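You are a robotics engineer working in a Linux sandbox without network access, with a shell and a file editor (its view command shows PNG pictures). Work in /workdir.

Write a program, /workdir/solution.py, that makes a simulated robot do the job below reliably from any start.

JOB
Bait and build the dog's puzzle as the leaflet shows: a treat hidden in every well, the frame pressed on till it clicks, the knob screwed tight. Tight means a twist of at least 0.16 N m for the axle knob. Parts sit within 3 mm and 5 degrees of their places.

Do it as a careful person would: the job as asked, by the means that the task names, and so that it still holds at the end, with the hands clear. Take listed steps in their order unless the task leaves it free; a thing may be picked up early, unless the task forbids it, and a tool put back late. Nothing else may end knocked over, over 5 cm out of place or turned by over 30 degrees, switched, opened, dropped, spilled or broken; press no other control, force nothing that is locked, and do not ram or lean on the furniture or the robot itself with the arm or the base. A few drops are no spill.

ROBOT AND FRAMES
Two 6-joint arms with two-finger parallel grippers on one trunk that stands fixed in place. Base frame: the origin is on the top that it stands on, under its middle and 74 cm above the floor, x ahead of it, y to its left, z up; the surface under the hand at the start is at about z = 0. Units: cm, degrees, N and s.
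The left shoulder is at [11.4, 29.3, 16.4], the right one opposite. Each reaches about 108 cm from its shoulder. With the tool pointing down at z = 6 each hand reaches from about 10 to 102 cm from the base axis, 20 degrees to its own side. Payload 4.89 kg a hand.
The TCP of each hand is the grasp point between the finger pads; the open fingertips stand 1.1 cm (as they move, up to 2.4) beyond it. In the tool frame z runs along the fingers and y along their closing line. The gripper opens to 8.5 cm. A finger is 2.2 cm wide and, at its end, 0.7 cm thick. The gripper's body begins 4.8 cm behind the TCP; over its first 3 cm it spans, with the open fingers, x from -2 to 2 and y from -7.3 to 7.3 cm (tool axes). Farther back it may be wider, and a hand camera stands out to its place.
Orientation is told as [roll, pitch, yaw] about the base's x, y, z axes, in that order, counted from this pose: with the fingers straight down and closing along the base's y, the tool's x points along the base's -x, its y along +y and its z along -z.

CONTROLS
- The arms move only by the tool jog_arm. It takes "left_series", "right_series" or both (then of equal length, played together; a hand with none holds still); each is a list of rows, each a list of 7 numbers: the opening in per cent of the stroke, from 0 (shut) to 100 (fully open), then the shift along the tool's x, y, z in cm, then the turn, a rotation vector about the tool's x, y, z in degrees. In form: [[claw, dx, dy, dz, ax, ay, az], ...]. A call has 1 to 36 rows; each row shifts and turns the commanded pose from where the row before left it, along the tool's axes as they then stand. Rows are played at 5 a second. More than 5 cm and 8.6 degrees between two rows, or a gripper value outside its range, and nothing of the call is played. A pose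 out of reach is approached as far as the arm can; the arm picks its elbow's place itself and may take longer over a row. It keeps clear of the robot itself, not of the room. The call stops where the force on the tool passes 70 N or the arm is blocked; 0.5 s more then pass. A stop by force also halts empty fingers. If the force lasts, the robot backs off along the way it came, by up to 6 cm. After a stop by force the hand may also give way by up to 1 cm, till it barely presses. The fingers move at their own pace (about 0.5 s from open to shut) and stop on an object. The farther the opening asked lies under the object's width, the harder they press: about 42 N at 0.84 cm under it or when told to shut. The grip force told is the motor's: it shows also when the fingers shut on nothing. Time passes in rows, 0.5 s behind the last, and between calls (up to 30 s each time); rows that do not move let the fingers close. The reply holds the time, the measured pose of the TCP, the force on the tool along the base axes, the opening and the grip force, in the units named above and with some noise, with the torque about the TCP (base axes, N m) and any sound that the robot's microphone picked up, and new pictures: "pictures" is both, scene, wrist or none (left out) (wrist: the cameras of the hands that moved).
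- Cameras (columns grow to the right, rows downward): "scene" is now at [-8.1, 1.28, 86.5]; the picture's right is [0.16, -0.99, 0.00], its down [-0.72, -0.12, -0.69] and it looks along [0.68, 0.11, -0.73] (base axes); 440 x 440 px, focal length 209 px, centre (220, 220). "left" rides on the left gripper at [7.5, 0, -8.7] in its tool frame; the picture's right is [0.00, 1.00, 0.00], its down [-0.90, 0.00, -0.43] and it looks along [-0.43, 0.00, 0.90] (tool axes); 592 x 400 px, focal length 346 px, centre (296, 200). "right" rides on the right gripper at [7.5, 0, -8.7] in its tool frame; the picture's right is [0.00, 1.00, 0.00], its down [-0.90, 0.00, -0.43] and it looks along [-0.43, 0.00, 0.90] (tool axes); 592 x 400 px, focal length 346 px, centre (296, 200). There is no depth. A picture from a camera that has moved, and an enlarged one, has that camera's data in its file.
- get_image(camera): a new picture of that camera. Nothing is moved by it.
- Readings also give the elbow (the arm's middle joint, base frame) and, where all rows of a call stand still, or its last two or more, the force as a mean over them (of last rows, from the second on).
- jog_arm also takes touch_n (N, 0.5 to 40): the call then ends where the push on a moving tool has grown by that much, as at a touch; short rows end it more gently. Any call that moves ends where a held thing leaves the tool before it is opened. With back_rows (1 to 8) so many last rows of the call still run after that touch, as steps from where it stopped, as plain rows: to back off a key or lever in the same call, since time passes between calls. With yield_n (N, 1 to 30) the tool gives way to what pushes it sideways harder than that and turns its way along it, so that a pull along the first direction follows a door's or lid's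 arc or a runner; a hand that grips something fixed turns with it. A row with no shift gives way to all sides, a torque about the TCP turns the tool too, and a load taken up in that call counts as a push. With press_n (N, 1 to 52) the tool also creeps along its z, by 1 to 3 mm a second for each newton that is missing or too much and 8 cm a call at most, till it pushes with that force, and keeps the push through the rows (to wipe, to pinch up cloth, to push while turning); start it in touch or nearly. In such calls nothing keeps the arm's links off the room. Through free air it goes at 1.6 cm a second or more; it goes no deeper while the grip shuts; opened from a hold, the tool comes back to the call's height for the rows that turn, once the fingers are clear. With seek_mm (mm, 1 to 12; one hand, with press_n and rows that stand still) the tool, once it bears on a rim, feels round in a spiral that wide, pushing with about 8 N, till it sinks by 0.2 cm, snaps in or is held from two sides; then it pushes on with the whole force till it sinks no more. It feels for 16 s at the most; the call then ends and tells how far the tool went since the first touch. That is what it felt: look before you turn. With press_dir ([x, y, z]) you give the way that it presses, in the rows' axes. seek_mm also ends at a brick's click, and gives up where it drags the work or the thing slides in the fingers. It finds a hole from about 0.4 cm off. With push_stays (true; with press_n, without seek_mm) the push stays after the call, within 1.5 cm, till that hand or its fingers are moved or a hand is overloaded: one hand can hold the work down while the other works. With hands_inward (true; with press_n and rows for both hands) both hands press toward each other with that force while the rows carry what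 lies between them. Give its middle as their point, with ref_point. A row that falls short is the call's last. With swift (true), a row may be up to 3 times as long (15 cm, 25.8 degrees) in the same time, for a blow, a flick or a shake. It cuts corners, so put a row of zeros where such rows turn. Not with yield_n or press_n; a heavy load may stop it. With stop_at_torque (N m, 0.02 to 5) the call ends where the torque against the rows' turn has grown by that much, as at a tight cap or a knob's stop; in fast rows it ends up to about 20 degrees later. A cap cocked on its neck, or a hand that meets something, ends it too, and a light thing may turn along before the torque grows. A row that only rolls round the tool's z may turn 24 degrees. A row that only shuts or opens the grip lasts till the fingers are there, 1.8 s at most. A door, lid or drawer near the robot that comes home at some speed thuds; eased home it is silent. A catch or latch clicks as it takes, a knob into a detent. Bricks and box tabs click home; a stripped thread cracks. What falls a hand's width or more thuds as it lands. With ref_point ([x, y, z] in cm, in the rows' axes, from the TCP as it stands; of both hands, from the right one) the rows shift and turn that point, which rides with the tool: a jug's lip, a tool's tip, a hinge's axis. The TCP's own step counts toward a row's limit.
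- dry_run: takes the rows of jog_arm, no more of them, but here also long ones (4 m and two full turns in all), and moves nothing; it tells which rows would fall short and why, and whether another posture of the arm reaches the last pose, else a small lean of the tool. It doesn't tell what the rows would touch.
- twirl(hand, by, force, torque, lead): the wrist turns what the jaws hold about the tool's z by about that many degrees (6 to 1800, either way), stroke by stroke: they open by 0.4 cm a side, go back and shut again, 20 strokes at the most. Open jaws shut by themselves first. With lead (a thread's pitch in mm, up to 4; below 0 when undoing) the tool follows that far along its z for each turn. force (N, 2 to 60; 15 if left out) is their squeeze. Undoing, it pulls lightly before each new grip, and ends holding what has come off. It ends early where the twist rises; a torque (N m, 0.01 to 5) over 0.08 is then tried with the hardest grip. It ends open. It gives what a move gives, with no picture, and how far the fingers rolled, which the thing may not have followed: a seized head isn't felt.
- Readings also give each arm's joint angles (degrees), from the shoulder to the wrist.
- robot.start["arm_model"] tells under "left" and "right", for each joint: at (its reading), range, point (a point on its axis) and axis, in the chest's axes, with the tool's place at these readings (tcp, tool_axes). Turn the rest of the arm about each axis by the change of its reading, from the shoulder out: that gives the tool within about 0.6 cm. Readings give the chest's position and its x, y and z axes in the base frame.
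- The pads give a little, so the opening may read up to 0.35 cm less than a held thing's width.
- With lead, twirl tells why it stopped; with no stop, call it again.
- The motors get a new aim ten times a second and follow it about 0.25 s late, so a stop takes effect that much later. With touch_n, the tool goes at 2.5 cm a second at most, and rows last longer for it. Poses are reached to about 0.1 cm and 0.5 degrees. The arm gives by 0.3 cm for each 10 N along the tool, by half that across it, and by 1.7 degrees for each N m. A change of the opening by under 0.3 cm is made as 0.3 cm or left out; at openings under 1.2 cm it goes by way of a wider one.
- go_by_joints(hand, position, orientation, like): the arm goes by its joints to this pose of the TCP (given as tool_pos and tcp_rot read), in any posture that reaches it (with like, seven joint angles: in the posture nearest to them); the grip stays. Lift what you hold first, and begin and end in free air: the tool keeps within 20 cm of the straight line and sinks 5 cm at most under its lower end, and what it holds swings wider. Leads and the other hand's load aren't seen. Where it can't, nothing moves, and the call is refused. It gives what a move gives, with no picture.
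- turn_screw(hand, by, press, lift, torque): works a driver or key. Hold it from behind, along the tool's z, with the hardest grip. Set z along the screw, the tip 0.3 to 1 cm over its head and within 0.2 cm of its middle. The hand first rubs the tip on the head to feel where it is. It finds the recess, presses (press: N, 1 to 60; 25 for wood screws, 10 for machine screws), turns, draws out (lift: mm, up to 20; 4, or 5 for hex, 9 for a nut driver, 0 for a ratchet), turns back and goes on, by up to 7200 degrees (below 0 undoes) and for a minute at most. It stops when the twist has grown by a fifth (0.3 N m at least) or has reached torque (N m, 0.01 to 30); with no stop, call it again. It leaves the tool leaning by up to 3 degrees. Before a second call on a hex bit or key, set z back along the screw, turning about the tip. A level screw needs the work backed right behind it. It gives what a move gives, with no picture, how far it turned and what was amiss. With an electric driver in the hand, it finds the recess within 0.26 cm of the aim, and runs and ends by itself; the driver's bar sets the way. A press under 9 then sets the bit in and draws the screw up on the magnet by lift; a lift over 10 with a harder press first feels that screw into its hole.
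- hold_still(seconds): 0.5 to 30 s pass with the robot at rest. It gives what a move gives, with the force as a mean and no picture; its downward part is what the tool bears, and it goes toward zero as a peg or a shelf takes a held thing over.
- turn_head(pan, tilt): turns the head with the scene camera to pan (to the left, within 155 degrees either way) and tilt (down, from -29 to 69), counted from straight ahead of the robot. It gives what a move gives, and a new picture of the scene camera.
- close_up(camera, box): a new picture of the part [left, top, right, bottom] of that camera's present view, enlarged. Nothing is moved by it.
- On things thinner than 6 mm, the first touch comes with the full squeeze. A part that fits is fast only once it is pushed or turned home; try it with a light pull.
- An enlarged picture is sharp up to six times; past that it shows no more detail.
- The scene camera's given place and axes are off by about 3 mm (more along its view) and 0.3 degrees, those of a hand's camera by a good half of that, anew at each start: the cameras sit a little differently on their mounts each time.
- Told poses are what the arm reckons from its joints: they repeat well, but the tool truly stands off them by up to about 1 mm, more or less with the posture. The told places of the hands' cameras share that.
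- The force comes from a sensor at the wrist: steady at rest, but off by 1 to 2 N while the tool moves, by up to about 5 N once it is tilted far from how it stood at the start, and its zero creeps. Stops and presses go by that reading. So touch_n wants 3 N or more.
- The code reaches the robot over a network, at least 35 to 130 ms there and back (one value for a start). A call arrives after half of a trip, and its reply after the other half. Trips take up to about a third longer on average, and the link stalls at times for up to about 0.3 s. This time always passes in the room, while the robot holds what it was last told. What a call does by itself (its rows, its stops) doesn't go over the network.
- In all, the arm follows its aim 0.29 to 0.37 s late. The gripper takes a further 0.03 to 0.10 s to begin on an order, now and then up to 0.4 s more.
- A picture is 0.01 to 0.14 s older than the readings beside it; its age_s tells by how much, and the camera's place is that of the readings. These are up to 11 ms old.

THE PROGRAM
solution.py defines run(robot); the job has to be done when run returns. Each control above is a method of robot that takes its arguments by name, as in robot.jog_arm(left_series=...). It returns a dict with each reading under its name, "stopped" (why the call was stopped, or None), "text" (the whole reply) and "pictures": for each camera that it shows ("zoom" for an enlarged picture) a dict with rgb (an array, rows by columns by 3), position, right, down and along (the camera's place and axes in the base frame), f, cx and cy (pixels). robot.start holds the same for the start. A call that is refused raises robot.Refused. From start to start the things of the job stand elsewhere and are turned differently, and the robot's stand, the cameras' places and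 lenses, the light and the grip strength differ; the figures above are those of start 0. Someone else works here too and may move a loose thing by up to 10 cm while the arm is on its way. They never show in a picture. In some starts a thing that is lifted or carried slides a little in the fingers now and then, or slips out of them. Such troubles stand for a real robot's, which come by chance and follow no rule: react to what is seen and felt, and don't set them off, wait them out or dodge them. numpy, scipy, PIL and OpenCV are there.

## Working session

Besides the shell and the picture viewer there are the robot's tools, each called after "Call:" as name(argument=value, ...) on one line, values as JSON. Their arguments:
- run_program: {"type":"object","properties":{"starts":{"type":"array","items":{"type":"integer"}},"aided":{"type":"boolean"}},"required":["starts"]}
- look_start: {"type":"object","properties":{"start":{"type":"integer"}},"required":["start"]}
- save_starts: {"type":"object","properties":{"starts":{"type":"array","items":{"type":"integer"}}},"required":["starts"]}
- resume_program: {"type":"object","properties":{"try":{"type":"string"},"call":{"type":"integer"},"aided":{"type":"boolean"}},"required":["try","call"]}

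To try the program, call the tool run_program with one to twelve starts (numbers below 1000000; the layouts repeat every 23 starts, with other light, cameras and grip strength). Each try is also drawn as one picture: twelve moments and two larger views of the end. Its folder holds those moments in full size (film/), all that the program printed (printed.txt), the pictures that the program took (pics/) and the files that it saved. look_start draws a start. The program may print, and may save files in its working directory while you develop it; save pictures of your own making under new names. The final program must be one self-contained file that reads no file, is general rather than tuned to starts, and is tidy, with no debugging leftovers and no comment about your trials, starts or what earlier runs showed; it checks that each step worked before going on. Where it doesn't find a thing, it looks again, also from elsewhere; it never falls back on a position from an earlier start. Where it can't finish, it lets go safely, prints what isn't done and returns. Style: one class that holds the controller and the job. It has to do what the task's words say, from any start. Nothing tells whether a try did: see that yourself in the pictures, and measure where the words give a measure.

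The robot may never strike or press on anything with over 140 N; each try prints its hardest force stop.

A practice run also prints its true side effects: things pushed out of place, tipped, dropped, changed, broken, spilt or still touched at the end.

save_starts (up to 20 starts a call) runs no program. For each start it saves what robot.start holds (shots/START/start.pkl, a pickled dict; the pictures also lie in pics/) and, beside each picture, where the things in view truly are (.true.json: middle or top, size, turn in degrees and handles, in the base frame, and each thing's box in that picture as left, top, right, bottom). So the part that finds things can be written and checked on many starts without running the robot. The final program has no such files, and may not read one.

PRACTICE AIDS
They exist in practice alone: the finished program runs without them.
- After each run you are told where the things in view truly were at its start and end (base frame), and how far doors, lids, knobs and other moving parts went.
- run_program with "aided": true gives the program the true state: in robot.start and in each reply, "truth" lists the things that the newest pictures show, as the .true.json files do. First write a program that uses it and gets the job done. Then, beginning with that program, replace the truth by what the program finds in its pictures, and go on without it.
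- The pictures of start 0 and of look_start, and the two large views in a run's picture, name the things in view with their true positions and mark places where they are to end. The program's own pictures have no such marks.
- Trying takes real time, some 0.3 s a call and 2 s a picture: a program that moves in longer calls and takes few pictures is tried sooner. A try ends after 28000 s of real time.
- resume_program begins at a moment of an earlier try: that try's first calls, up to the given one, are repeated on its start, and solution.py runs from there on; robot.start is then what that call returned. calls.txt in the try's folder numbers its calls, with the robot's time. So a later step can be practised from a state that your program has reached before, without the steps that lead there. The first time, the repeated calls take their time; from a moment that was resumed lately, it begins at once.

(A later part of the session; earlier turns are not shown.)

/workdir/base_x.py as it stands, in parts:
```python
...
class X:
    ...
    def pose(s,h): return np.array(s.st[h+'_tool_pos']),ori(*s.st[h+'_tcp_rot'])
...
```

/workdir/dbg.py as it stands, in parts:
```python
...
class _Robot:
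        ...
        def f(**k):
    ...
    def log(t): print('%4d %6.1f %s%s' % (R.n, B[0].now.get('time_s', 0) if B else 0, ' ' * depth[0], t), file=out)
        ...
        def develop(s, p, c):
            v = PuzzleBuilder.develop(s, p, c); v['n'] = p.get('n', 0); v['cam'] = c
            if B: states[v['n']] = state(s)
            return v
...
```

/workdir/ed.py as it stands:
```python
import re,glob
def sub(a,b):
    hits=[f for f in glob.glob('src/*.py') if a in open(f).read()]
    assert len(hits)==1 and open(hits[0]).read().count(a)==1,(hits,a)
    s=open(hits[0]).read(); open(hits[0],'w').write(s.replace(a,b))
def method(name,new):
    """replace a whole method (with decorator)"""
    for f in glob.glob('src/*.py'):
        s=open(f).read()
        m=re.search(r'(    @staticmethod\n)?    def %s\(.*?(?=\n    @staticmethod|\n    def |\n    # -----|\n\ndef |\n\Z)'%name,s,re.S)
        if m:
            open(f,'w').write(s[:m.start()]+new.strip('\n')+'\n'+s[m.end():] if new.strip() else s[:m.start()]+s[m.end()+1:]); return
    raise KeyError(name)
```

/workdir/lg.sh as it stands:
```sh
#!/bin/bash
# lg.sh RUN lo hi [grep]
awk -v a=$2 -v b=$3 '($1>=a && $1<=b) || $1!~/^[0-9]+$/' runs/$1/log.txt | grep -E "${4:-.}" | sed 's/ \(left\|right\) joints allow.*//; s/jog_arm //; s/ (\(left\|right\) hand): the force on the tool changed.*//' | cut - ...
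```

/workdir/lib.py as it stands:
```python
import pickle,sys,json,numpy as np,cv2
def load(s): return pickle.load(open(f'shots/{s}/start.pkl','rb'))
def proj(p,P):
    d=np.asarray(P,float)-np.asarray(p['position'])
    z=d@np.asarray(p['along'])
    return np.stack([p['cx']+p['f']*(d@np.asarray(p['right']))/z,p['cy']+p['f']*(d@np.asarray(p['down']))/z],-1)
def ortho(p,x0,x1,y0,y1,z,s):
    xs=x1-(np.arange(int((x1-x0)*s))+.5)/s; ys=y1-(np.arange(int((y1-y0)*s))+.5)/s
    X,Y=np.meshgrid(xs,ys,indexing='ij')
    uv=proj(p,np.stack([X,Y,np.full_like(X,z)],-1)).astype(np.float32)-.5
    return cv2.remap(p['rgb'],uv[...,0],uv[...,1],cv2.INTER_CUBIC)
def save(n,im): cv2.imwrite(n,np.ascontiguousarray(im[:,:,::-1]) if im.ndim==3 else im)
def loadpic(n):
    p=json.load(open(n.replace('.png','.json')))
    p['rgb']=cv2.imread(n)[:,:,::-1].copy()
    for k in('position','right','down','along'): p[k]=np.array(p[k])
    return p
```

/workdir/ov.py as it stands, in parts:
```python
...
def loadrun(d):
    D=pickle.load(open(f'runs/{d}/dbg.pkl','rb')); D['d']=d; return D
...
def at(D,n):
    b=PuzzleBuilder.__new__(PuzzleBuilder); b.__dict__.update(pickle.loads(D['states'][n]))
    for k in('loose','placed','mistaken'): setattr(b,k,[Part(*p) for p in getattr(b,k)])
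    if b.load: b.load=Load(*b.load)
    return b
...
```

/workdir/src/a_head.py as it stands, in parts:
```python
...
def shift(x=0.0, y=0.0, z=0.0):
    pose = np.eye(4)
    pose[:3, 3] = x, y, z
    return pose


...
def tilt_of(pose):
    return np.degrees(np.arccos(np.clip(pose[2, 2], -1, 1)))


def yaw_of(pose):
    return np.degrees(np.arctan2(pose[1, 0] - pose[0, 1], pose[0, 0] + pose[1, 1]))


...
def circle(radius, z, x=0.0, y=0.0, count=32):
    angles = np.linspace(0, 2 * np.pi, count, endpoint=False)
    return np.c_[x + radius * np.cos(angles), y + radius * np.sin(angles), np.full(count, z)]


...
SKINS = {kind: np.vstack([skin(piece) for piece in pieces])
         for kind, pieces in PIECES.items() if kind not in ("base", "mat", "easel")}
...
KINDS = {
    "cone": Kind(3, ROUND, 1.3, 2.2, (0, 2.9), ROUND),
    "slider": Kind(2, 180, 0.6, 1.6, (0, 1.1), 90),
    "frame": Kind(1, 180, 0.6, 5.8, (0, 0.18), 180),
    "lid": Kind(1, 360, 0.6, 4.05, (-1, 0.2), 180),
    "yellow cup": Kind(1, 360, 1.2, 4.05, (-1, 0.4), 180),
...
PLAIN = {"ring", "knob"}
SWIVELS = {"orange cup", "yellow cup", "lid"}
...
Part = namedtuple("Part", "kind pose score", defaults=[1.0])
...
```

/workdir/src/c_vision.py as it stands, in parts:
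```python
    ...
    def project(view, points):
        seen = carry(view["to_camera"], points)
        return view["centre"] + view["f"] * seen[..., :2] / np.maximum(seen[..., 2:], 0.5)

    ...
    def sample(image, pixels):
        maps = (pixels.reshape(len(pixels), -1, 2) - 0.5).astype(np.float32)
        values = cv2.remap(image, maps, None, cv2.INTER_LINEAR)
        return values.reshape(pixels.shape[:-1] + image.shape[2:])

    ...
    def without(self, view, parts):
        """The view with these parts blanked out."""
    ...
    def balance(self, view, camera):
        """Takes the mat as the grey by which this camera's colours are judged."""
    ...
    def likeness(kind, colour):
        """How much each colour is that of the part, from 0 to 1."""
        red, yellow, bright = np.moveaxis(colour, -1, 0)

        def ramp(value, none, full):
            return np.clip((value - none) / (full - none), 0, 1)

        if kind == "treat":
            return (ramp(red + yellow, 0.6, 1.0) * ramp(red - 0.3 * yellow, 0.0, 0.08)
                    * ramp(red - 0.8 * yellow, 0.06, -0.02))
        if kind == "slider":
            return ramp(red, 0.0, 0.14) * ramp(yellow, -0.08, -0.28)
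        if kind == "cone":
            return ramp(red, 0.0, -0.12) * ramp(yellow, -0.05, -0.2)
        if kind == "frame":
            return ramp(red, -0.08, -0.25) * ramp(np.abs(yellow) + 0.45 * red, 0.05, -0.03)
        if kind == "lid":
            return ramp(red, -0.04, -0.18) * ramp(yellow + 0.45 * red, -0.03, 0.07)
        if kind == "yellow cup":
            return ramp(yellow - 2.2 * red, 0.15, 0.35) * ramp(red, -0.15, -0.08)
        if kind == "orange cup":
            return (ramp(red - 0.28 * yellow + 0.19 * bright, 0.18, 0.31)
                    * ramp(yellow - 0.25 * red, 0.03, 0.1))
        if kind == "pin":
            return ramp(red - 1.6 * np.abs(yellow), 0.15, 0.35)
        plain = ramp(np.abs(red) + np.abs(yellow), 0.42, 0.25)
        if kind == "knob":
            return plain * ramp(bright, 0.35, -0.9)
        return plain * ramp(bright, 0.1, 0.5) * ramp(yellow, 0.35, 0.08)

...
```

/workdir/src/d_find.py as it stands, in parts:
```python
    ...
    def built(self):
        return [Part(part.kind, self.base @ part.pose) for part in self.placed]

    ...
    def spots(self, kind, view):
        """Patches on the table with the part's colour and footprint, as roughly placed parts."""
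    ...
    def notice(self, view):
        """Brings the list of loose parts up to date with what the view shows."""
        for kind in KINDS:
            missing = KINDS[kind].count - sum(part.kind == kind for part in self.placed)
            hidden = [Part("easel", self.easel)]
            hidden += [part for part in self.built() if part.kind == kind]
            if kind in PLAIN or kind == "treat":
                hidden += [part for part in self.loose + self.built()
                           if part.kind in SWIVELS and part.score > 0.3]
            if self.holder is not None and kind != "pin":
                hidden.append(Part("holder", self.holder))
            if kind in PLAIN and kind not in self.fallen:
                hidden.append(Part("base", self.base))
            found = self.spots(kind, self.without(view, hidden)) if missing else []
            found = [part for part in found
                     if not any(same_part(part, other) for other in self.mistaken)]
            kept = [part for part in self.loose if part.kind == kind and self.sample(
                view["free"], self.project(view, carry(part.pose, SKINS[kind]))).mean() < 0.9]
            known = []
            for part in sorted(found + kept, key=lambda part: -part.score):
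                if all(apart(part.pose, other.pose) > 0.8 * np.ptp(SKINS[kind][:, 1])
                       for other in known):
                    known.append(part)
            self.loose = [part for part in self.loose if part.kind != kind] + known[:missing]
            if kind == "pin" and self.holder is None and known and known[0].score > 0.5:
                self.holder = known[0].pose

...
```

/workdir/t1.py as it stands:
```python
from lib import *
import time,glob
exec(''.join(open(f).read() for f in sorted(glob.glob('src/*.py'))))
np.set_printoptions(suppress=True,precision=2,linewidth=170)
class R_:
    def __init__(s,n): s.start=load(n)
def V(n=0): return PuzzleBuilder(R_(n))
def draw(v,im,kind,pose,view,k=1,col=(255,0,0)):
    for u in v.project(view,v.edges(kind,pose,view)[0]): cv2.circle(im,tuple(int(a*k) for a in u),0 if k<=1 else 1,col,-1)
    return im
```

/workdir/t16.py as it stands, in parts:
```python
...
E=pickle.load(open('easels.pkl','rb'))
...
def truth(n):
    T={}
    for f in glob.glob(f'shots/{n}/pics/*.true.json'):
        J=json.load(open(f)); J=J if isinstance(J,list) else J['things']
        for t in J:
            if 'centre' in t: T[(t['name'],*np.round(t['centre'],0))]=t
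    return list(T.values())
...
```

View /workdir/pics/z1.png

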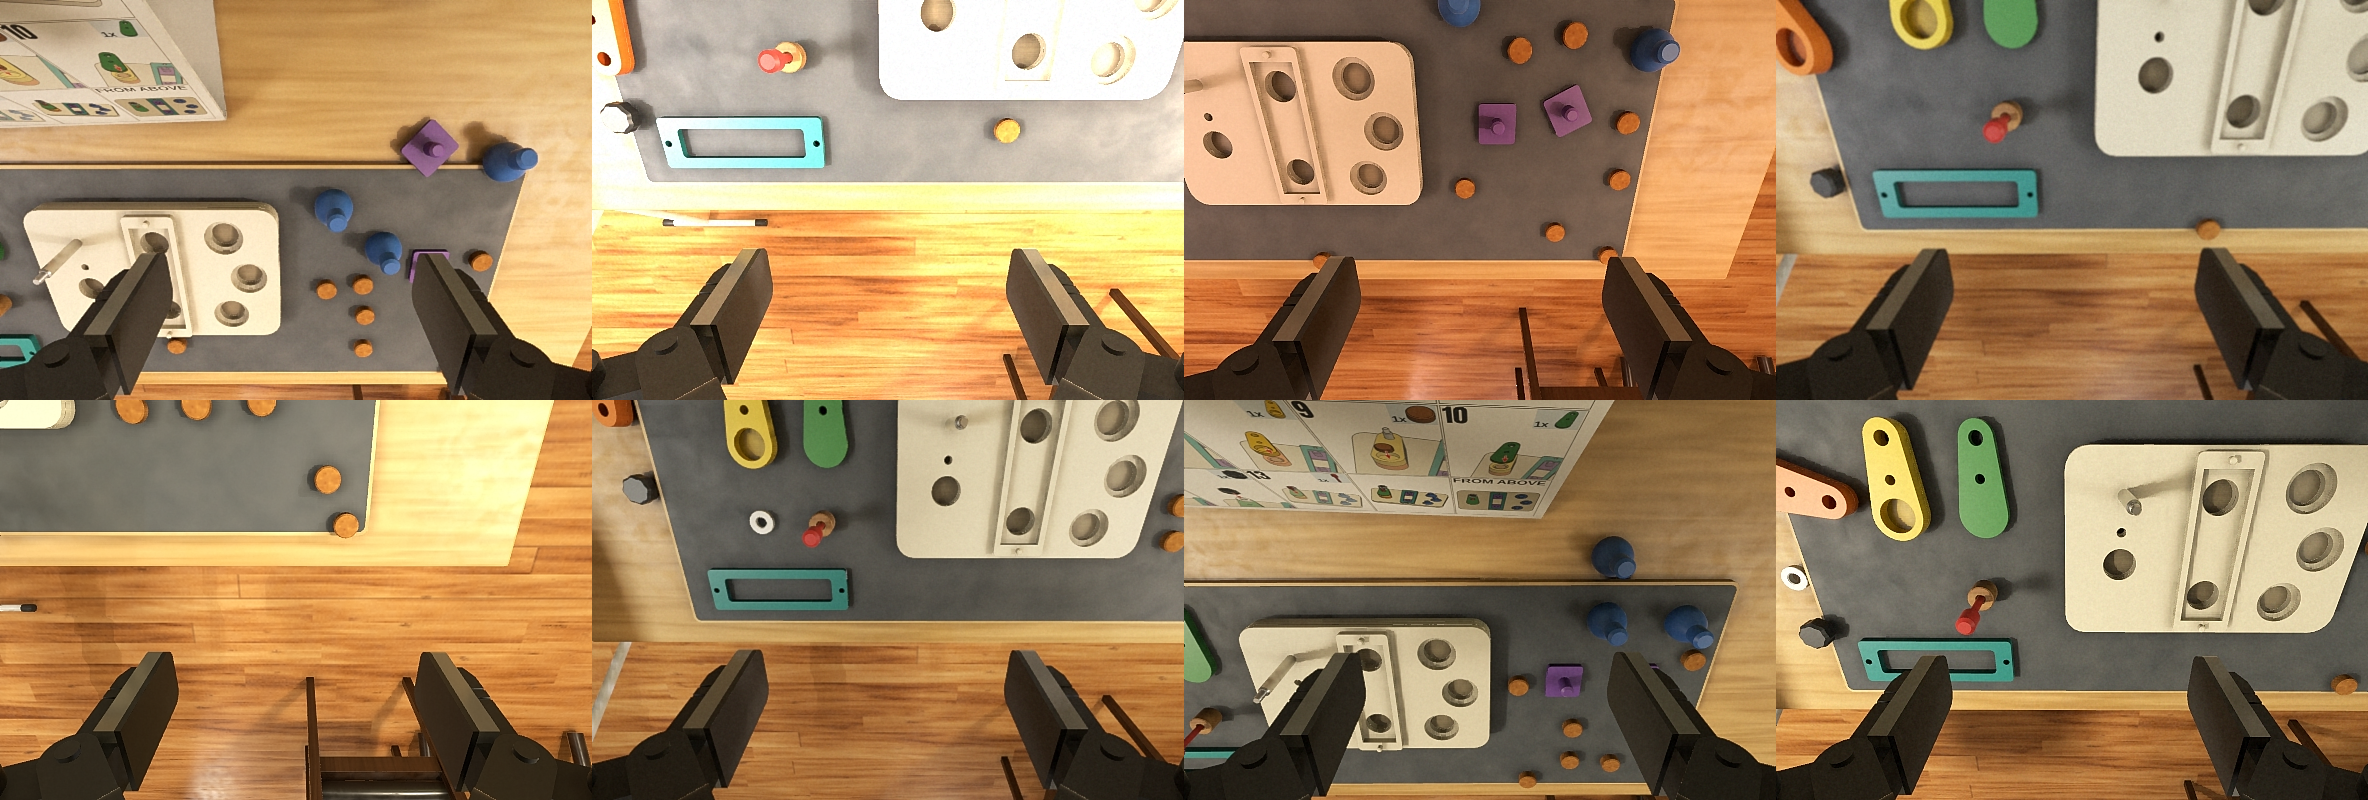

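```bash
cd /workdir && cat > t21.py <<'E'
"""detection on start pictures; arg = gain"""
from t16 import *
import collections
N={'swivel cup':'cup','swivel lid':'lid','lock pin':'pin','spacer ring':'ring','puzzle slider':'slider','hiding cone':'cone','round dog treat':'treat','axle knob':'knob','slider frame':'frame'}
gain=float(sys.argv[1]); kinds=sys.argv[2].split(',') if len(sys.argv)>2 else list(KINDS)
TP=collections.defaultdict(list); FP=collections.defaultdict(list)
starts=sorted(int(d.split('/')[1]) for d in glob.glob('shots/*'))
for n in starts:
    T={}
    for m in starts:
        if m%23==n%23: T.update({(t['name'],*np.round(np.array(t['centre'])/2,0)):t for t in truth(m)})
    T.update({(t['name'],*np.round(np.array(t['centre'])/2,0)):t for t in truth(n)}); T=list(T.values())
    B=[t for t in T if 'pin' in t['name']]
    if not B: continue
    c=np.array(B[0]['centre'])-[5.5,-23.5,0]; S=load(n); v=V(n); v.base=shift(*c[:2],3.2); v.mat=shift(c[0]+3,c[1],1); v.easel=E[n%23]
    for cam in ('left','right'):
        p=dict(S['pictures'][cam]); view=v.develop(p,cam); v.balance(view,cam)
        if gain:
            g=gain/(np.exp(v.grey[cam][1])-8); p['rgb']=np.clip(p['rgb']*g,0,255).astype(np.uint8); view=v.develop(p,cam); v.balance(view,cam)
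        orig=v.develop(S['pictures'][cam],cam)
        view=v.without(view,[Part('easel',v.easel)])
        for k in kinds:
            vv=v.without(view,[Part('base',v.base)]) if k in PLAIN else view
            if k!='pin': vv=v.without(vv,[Part('holder',shift(*B[0]['centre'][:2],1))])
            sp=v.spots(k,vv); tt=[t for t in T if N[t['name']] in k.split()]
            for t in tt:
                r=np.ptp(SKINS[k][:,0])/2; pts=circle(r,t['centre'][2],*t['centre'][:2])
                if v.sample(view['free'],v.project(view,pts)).mean()<.8: continue
                if 'cup' in k:
                    col=v.sample(orig['colour'],v.project(view,circle(1.1,t['centre'][2]+.5,*t['centre'][:2])))
                    if (np.median(col[:,0]-.25*col[:,1])>.08 or n==27 and t['centre'][1]<-25)!=(k=='orange cup'): continue
                s=max([q.score for q in sp if np.hypot(*(q.pose[:2,3]-t['centre'][:2]))<2.2],default=0); TP[k].append((round(float(s),2),n,cam[0]))
            for q in sp:
                if all(np.hypot(*(q.pose[:2,3]-t['centre'][:2]))>(6 if 'cup' in t['name'] else 3.5) for t in T if N[t['name']] in k.split()+['cup']): FP[k].append((round(float(q.score),2),n,cam[0],*[int(x) for x in q.pose[:2,3]-c[:2]]))
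for k in kinds:
    print(k,len(TP[k]),'median',np.median([t[0] for t in TP[k]]),'low',sorted(TP[k])[:7]); print('    false',len(FP[k]),sorted(FP[k])[::-1][:6])
E
(python3 t21.py 0 > /tmp/a.txt 2>&1 & python3 t21.py 185 > /tmp/b.txt 2>&1; wait); cat /tmp/a.txt; echo; cat /tmp/b.txt
```

```text
cone 99 median 0.81 low [(0.67, 16, 'l'), (0.67, 27, 'l'), (0.67, 105, 'l'), (0.68, 27, 'l'), (0.68, 27, 'l'), (0.68, 108, 'l'), (0.68, 128, 'l')]
    false 0 []
slider 94 median 0.86 low [(0.75, 11, 'l'), (0.76, 103, 'l'), (0.78, 20, 'l'), (0.78, 112, 'l'), (0.78, 126, 'l'), (0.79, 13, 'l'), (0.79, 105, 'l')]
    false 0 []
frame 4 median 0.5700000000000001 low [(0.55, 117, 'r'), (0.55, 135, 'r'), (0.59, 2, 'r'), (0.61, 112, 'r')]
    false 58 [(0.73, 138, 'r', 14, -30), (0.72, 17, 'r', 14, -30), (0.71, 18, 'r', 14, -30), (0.7, 130, 'r', 14, -30), (0.68, 6, 'r', 14, -30), (0.66, 123, 'r', 14, -30)]
lid 5 median 0.76 low [(0.68, 119, 'r'), (0.73, 13, 'r'), (0.76, 16, 'r'), (0.76, 131, 'r'), (0.77, 108, 'r')]
    false 8 [(0.57, 11, 'r', -3, -20), (0.57, 8, 'r', -4, -25), (0.56, 107, 'r', -3, -25), (0.52, 3, 'r', -3, -25), (0.42, 126, 'r', -2, -24), (0.33, 12, 'r', -2, -21)]
yellow cup 7 median 0.62 low [(0.56, 22, 'r'), (0.59, 21, 'r'), (0.6, 20, 'r'), (0.62, 108, 'r'), (0.63, 16, 'r'), (0.63, 131, 'r'), (0.64, 119, 'r')]
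    false 7 [(0.54, 27, 'r', 21, -11), (0.46, 27, 'r', 21, -2), (0.46, 27, 'r', 20, -23), (0.27, 27, 'r', 21, 7), (0.25, 27, 'l', 19, 33), (0.24, 9, 'r', 20, -39)]
orange cup 2 median 0.5900000000000001 low [(0.55, 119, 'r'), (0.63, 16, 'r')]
    false 43 [(0.32, 130, 'l', 20, -16), (0.31, 128, 'l', 20, 38), (0.3, 128, 'l', 20, 15), (0.3, 110, 'r', -4, -45), (0.29, 128, 'l', 20, 0), (0.28, 121, 'l', 20, 39)]
pin 62 median 0.83 low [(0.6, 27, 'r'), (0.7, 20, 'r'), (0.7, 119, 'r'), (0.71, 108, 'r'), (0.72, 13, 'r'), (0.74, 22, 'r'), (0.75, 16, 'r')]
    false 0 []
treat 393 median 0.76 low [(0.0, 27, 'r'), (0.56, 14, 'l'), (0.57, 114, 'l'), (0.59, 22, 'l'), (0.59, 22, 'r'), (0.59, 106, 'l'), (0.59, 116, 'l')]
    false 41 [(0.86, 121, 'l', 19, 41), (0.83, 137, 'l', 19, 40), (0.82, 105, 'l', -15, 31), (0.81, 137, 'l', 14, 38), (0.81, 121, 'l', 14, 38), (0.81, 7, 'l', 10, 41)]
ring 39 median 0.71 low [(0.0, 19, 'r'), (0.0, 111, 'r'), (0.0, 115, 'r'), (0.21, 0, 'r'), (0.21, 120, 'r'), (0.23, 134, 'r'), (0.23, 138, 'r')]
    false 91 [(0.57, 126, 'r', 5, -39), (0.56, 3, 'r', 5, -39), (0.55, 118, 'r', 6, -39), (0.52, 136, 'r', 2, -33), (0.52, 133, 'r', 1, -45), (0.52, 114, 'r', 6, -39)]
knob 9 median 0.37 low [(0.0, 27, 'r'), (0.0, 112, 'r'), (0.0, 136, 'r'), (0.24, 135, 'r'), (0.37, 113, 'r'), (0.41, 21, 'r'), (0.44, 119, 'r')]
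    false 267 [(0.52, 134, 'r', 11, -40), (0.5, 100, 'r', 3, -40), (0.49, 124, 'r', 12, -40), (0.48, 121, 'r', 3, -40), (0.48, 111, 'r', 11, -40), (0.48, 14, 'r', 6, -43)]

cone 99 median 0.8 low [(0.65, 27, 'l'), (0.66, 105, 'l'), (0.67, 16, 'l'), (0.67, 27, 'l'), (0.67, 108, 'l'), (0.68, 20, 'l'), (0.68, 27, 'l')]
    false 9 [(0.46, 102, 'l', 8, 12), (0.44, 102, 'l', -6, 53), (0.44, 102, 'l', -7, 12), (0.42, 102, 'l', -1, 0), (0.25, 7, 'l', 7, 12), (0.25, 7, 'l', 1, 0)]
slider 94 median 0.85 low [(0.37, 127, 'l'), (0.42, 12, 'l'), (0.44, 8, 'l'), (0.54, 7, 'l'), (0.58, 118, 'l'), (0.62, 102, 'l'), (0.68, 104, 'l')]
    false 0 []
frame 4 median 0.53 low [(0.52, 117, 'r'), (0.52, 135, 'r'), (0.54, 112, 'r'), (0.56, 2, 'r')]
    false 60 [(0.71, 17, 'r', 14, -30), (0.61, 118, 'r', 15, -30), (0.6, 18, 'r', 14, -29), (0.59, 127, 'r', 14, -30), (0.59, 110, 'r', 14, -30), (0.59, 102, 'r', 14, -30)]
lid 5 median 0.75 low [(0.67, 119, 'r'), (0.72, 13, 'r'), (0.75, 16, 'r'), (0.79, 131, 'r'), (0.81, 108, 'r')]
    false 15 [(0.57, 11, 'r', -3, -20), (0.57, 8, 'r', -4, -25), (0.56, 102, 'l', 21, -11), (0.53, 3, 'r', -3, -25), (0.45, 102, 'l', 21, 12), (0.43, 126, 'r', -2, -24)]
yellow cup 7 median 0.35 low [(0.0, 21, 'r'), (0.0, 108, 'r'), (0.32, 22, 'r'), (0.35, 20, 'r'), (0.48, 131, 'r'), (0.58, 119, 'r'), (0.7, 16, 'r')]
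    false 393 [(0.67, 116, 'r', 21, -4), (0.65, 128, 'r', 21, -8), (0.64, 125, 'r', 21, 7), (0.64, 108, 'r', 20, -4), (0.64, 7, 'r', 20, -4), (0.63, 123, 'l', -16, 26)]
orange cup 2 median 0.0 low [(0.0, 16, 'r'), (0.0, 119, 'r')]
    false 0 []
pin 62 median 0.78 low [(0.53, 123, 'r'), (0.55, 9, 'r'), (0.56, 5, 'r'), (0.59, 100, 'r'), (0.59, 122, 'r'), (0.59, 134, 'r'), (0.6, 12, 'r')]
    false 0 []
treat 393 median 0.0 low [(0.0, 0, 'l'), (0.0, 0, 'l'), (0.0, 0, 'l'), (0.0, 0, 'l'), (0.0, 0, 'l'), (0.0, 0, 'l'), (0.0, 0, 'l')]
    false 16 [(0.79, 13, 'l', -15, 31), (0.49, 19, 'l', 0, 38), (0.48, 4, 'l', -16, 36), (0.46, 101, 'l', -15, 35), (0.45, 13, 'l', -18, 36), (0.39, 128, 'l', -18, 36)]
ring 39 median 0.33 low [(0.0, 0, 'r'), (0.0, 2, 'r'), (0.0, 3, 'r'), (0.0, 16, 'r'), (0.0, 19, 'r'), (0.0, 108, 'r'), (0.0, 111, 'r')]
    false 74 [(0.51, 136, 'r', 2, -33), (0.49, 118, 'r', 6, -39), (0.47, 113, 'r', 2, -33), (0.46, 103, 'r', 5, -40), (0.45, 3, 'r', 5, -39), (0.43, 11, 'r', 6, -39)]
knob 9 median 0.35 low [(0.0, 27, 'r'), (0.0, 112, 'r'), (0.0, 135, 'r'), (0.0, 136, 'r'), (0.35, 117, 'r'), (0.38, 2, 'r'), (0.39, 113, 'r')]
    false 264 [(0.53, 134, 'r', 11, -40), (0.51, 100, 'r', 3, -40), (0.5, 121, 'r', 3, -40), (0.49, 124, 'r', 12, -40), (0.47, 111, 'r', 11, -40), (0.47, 8, 'r', 3, -40)]
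```

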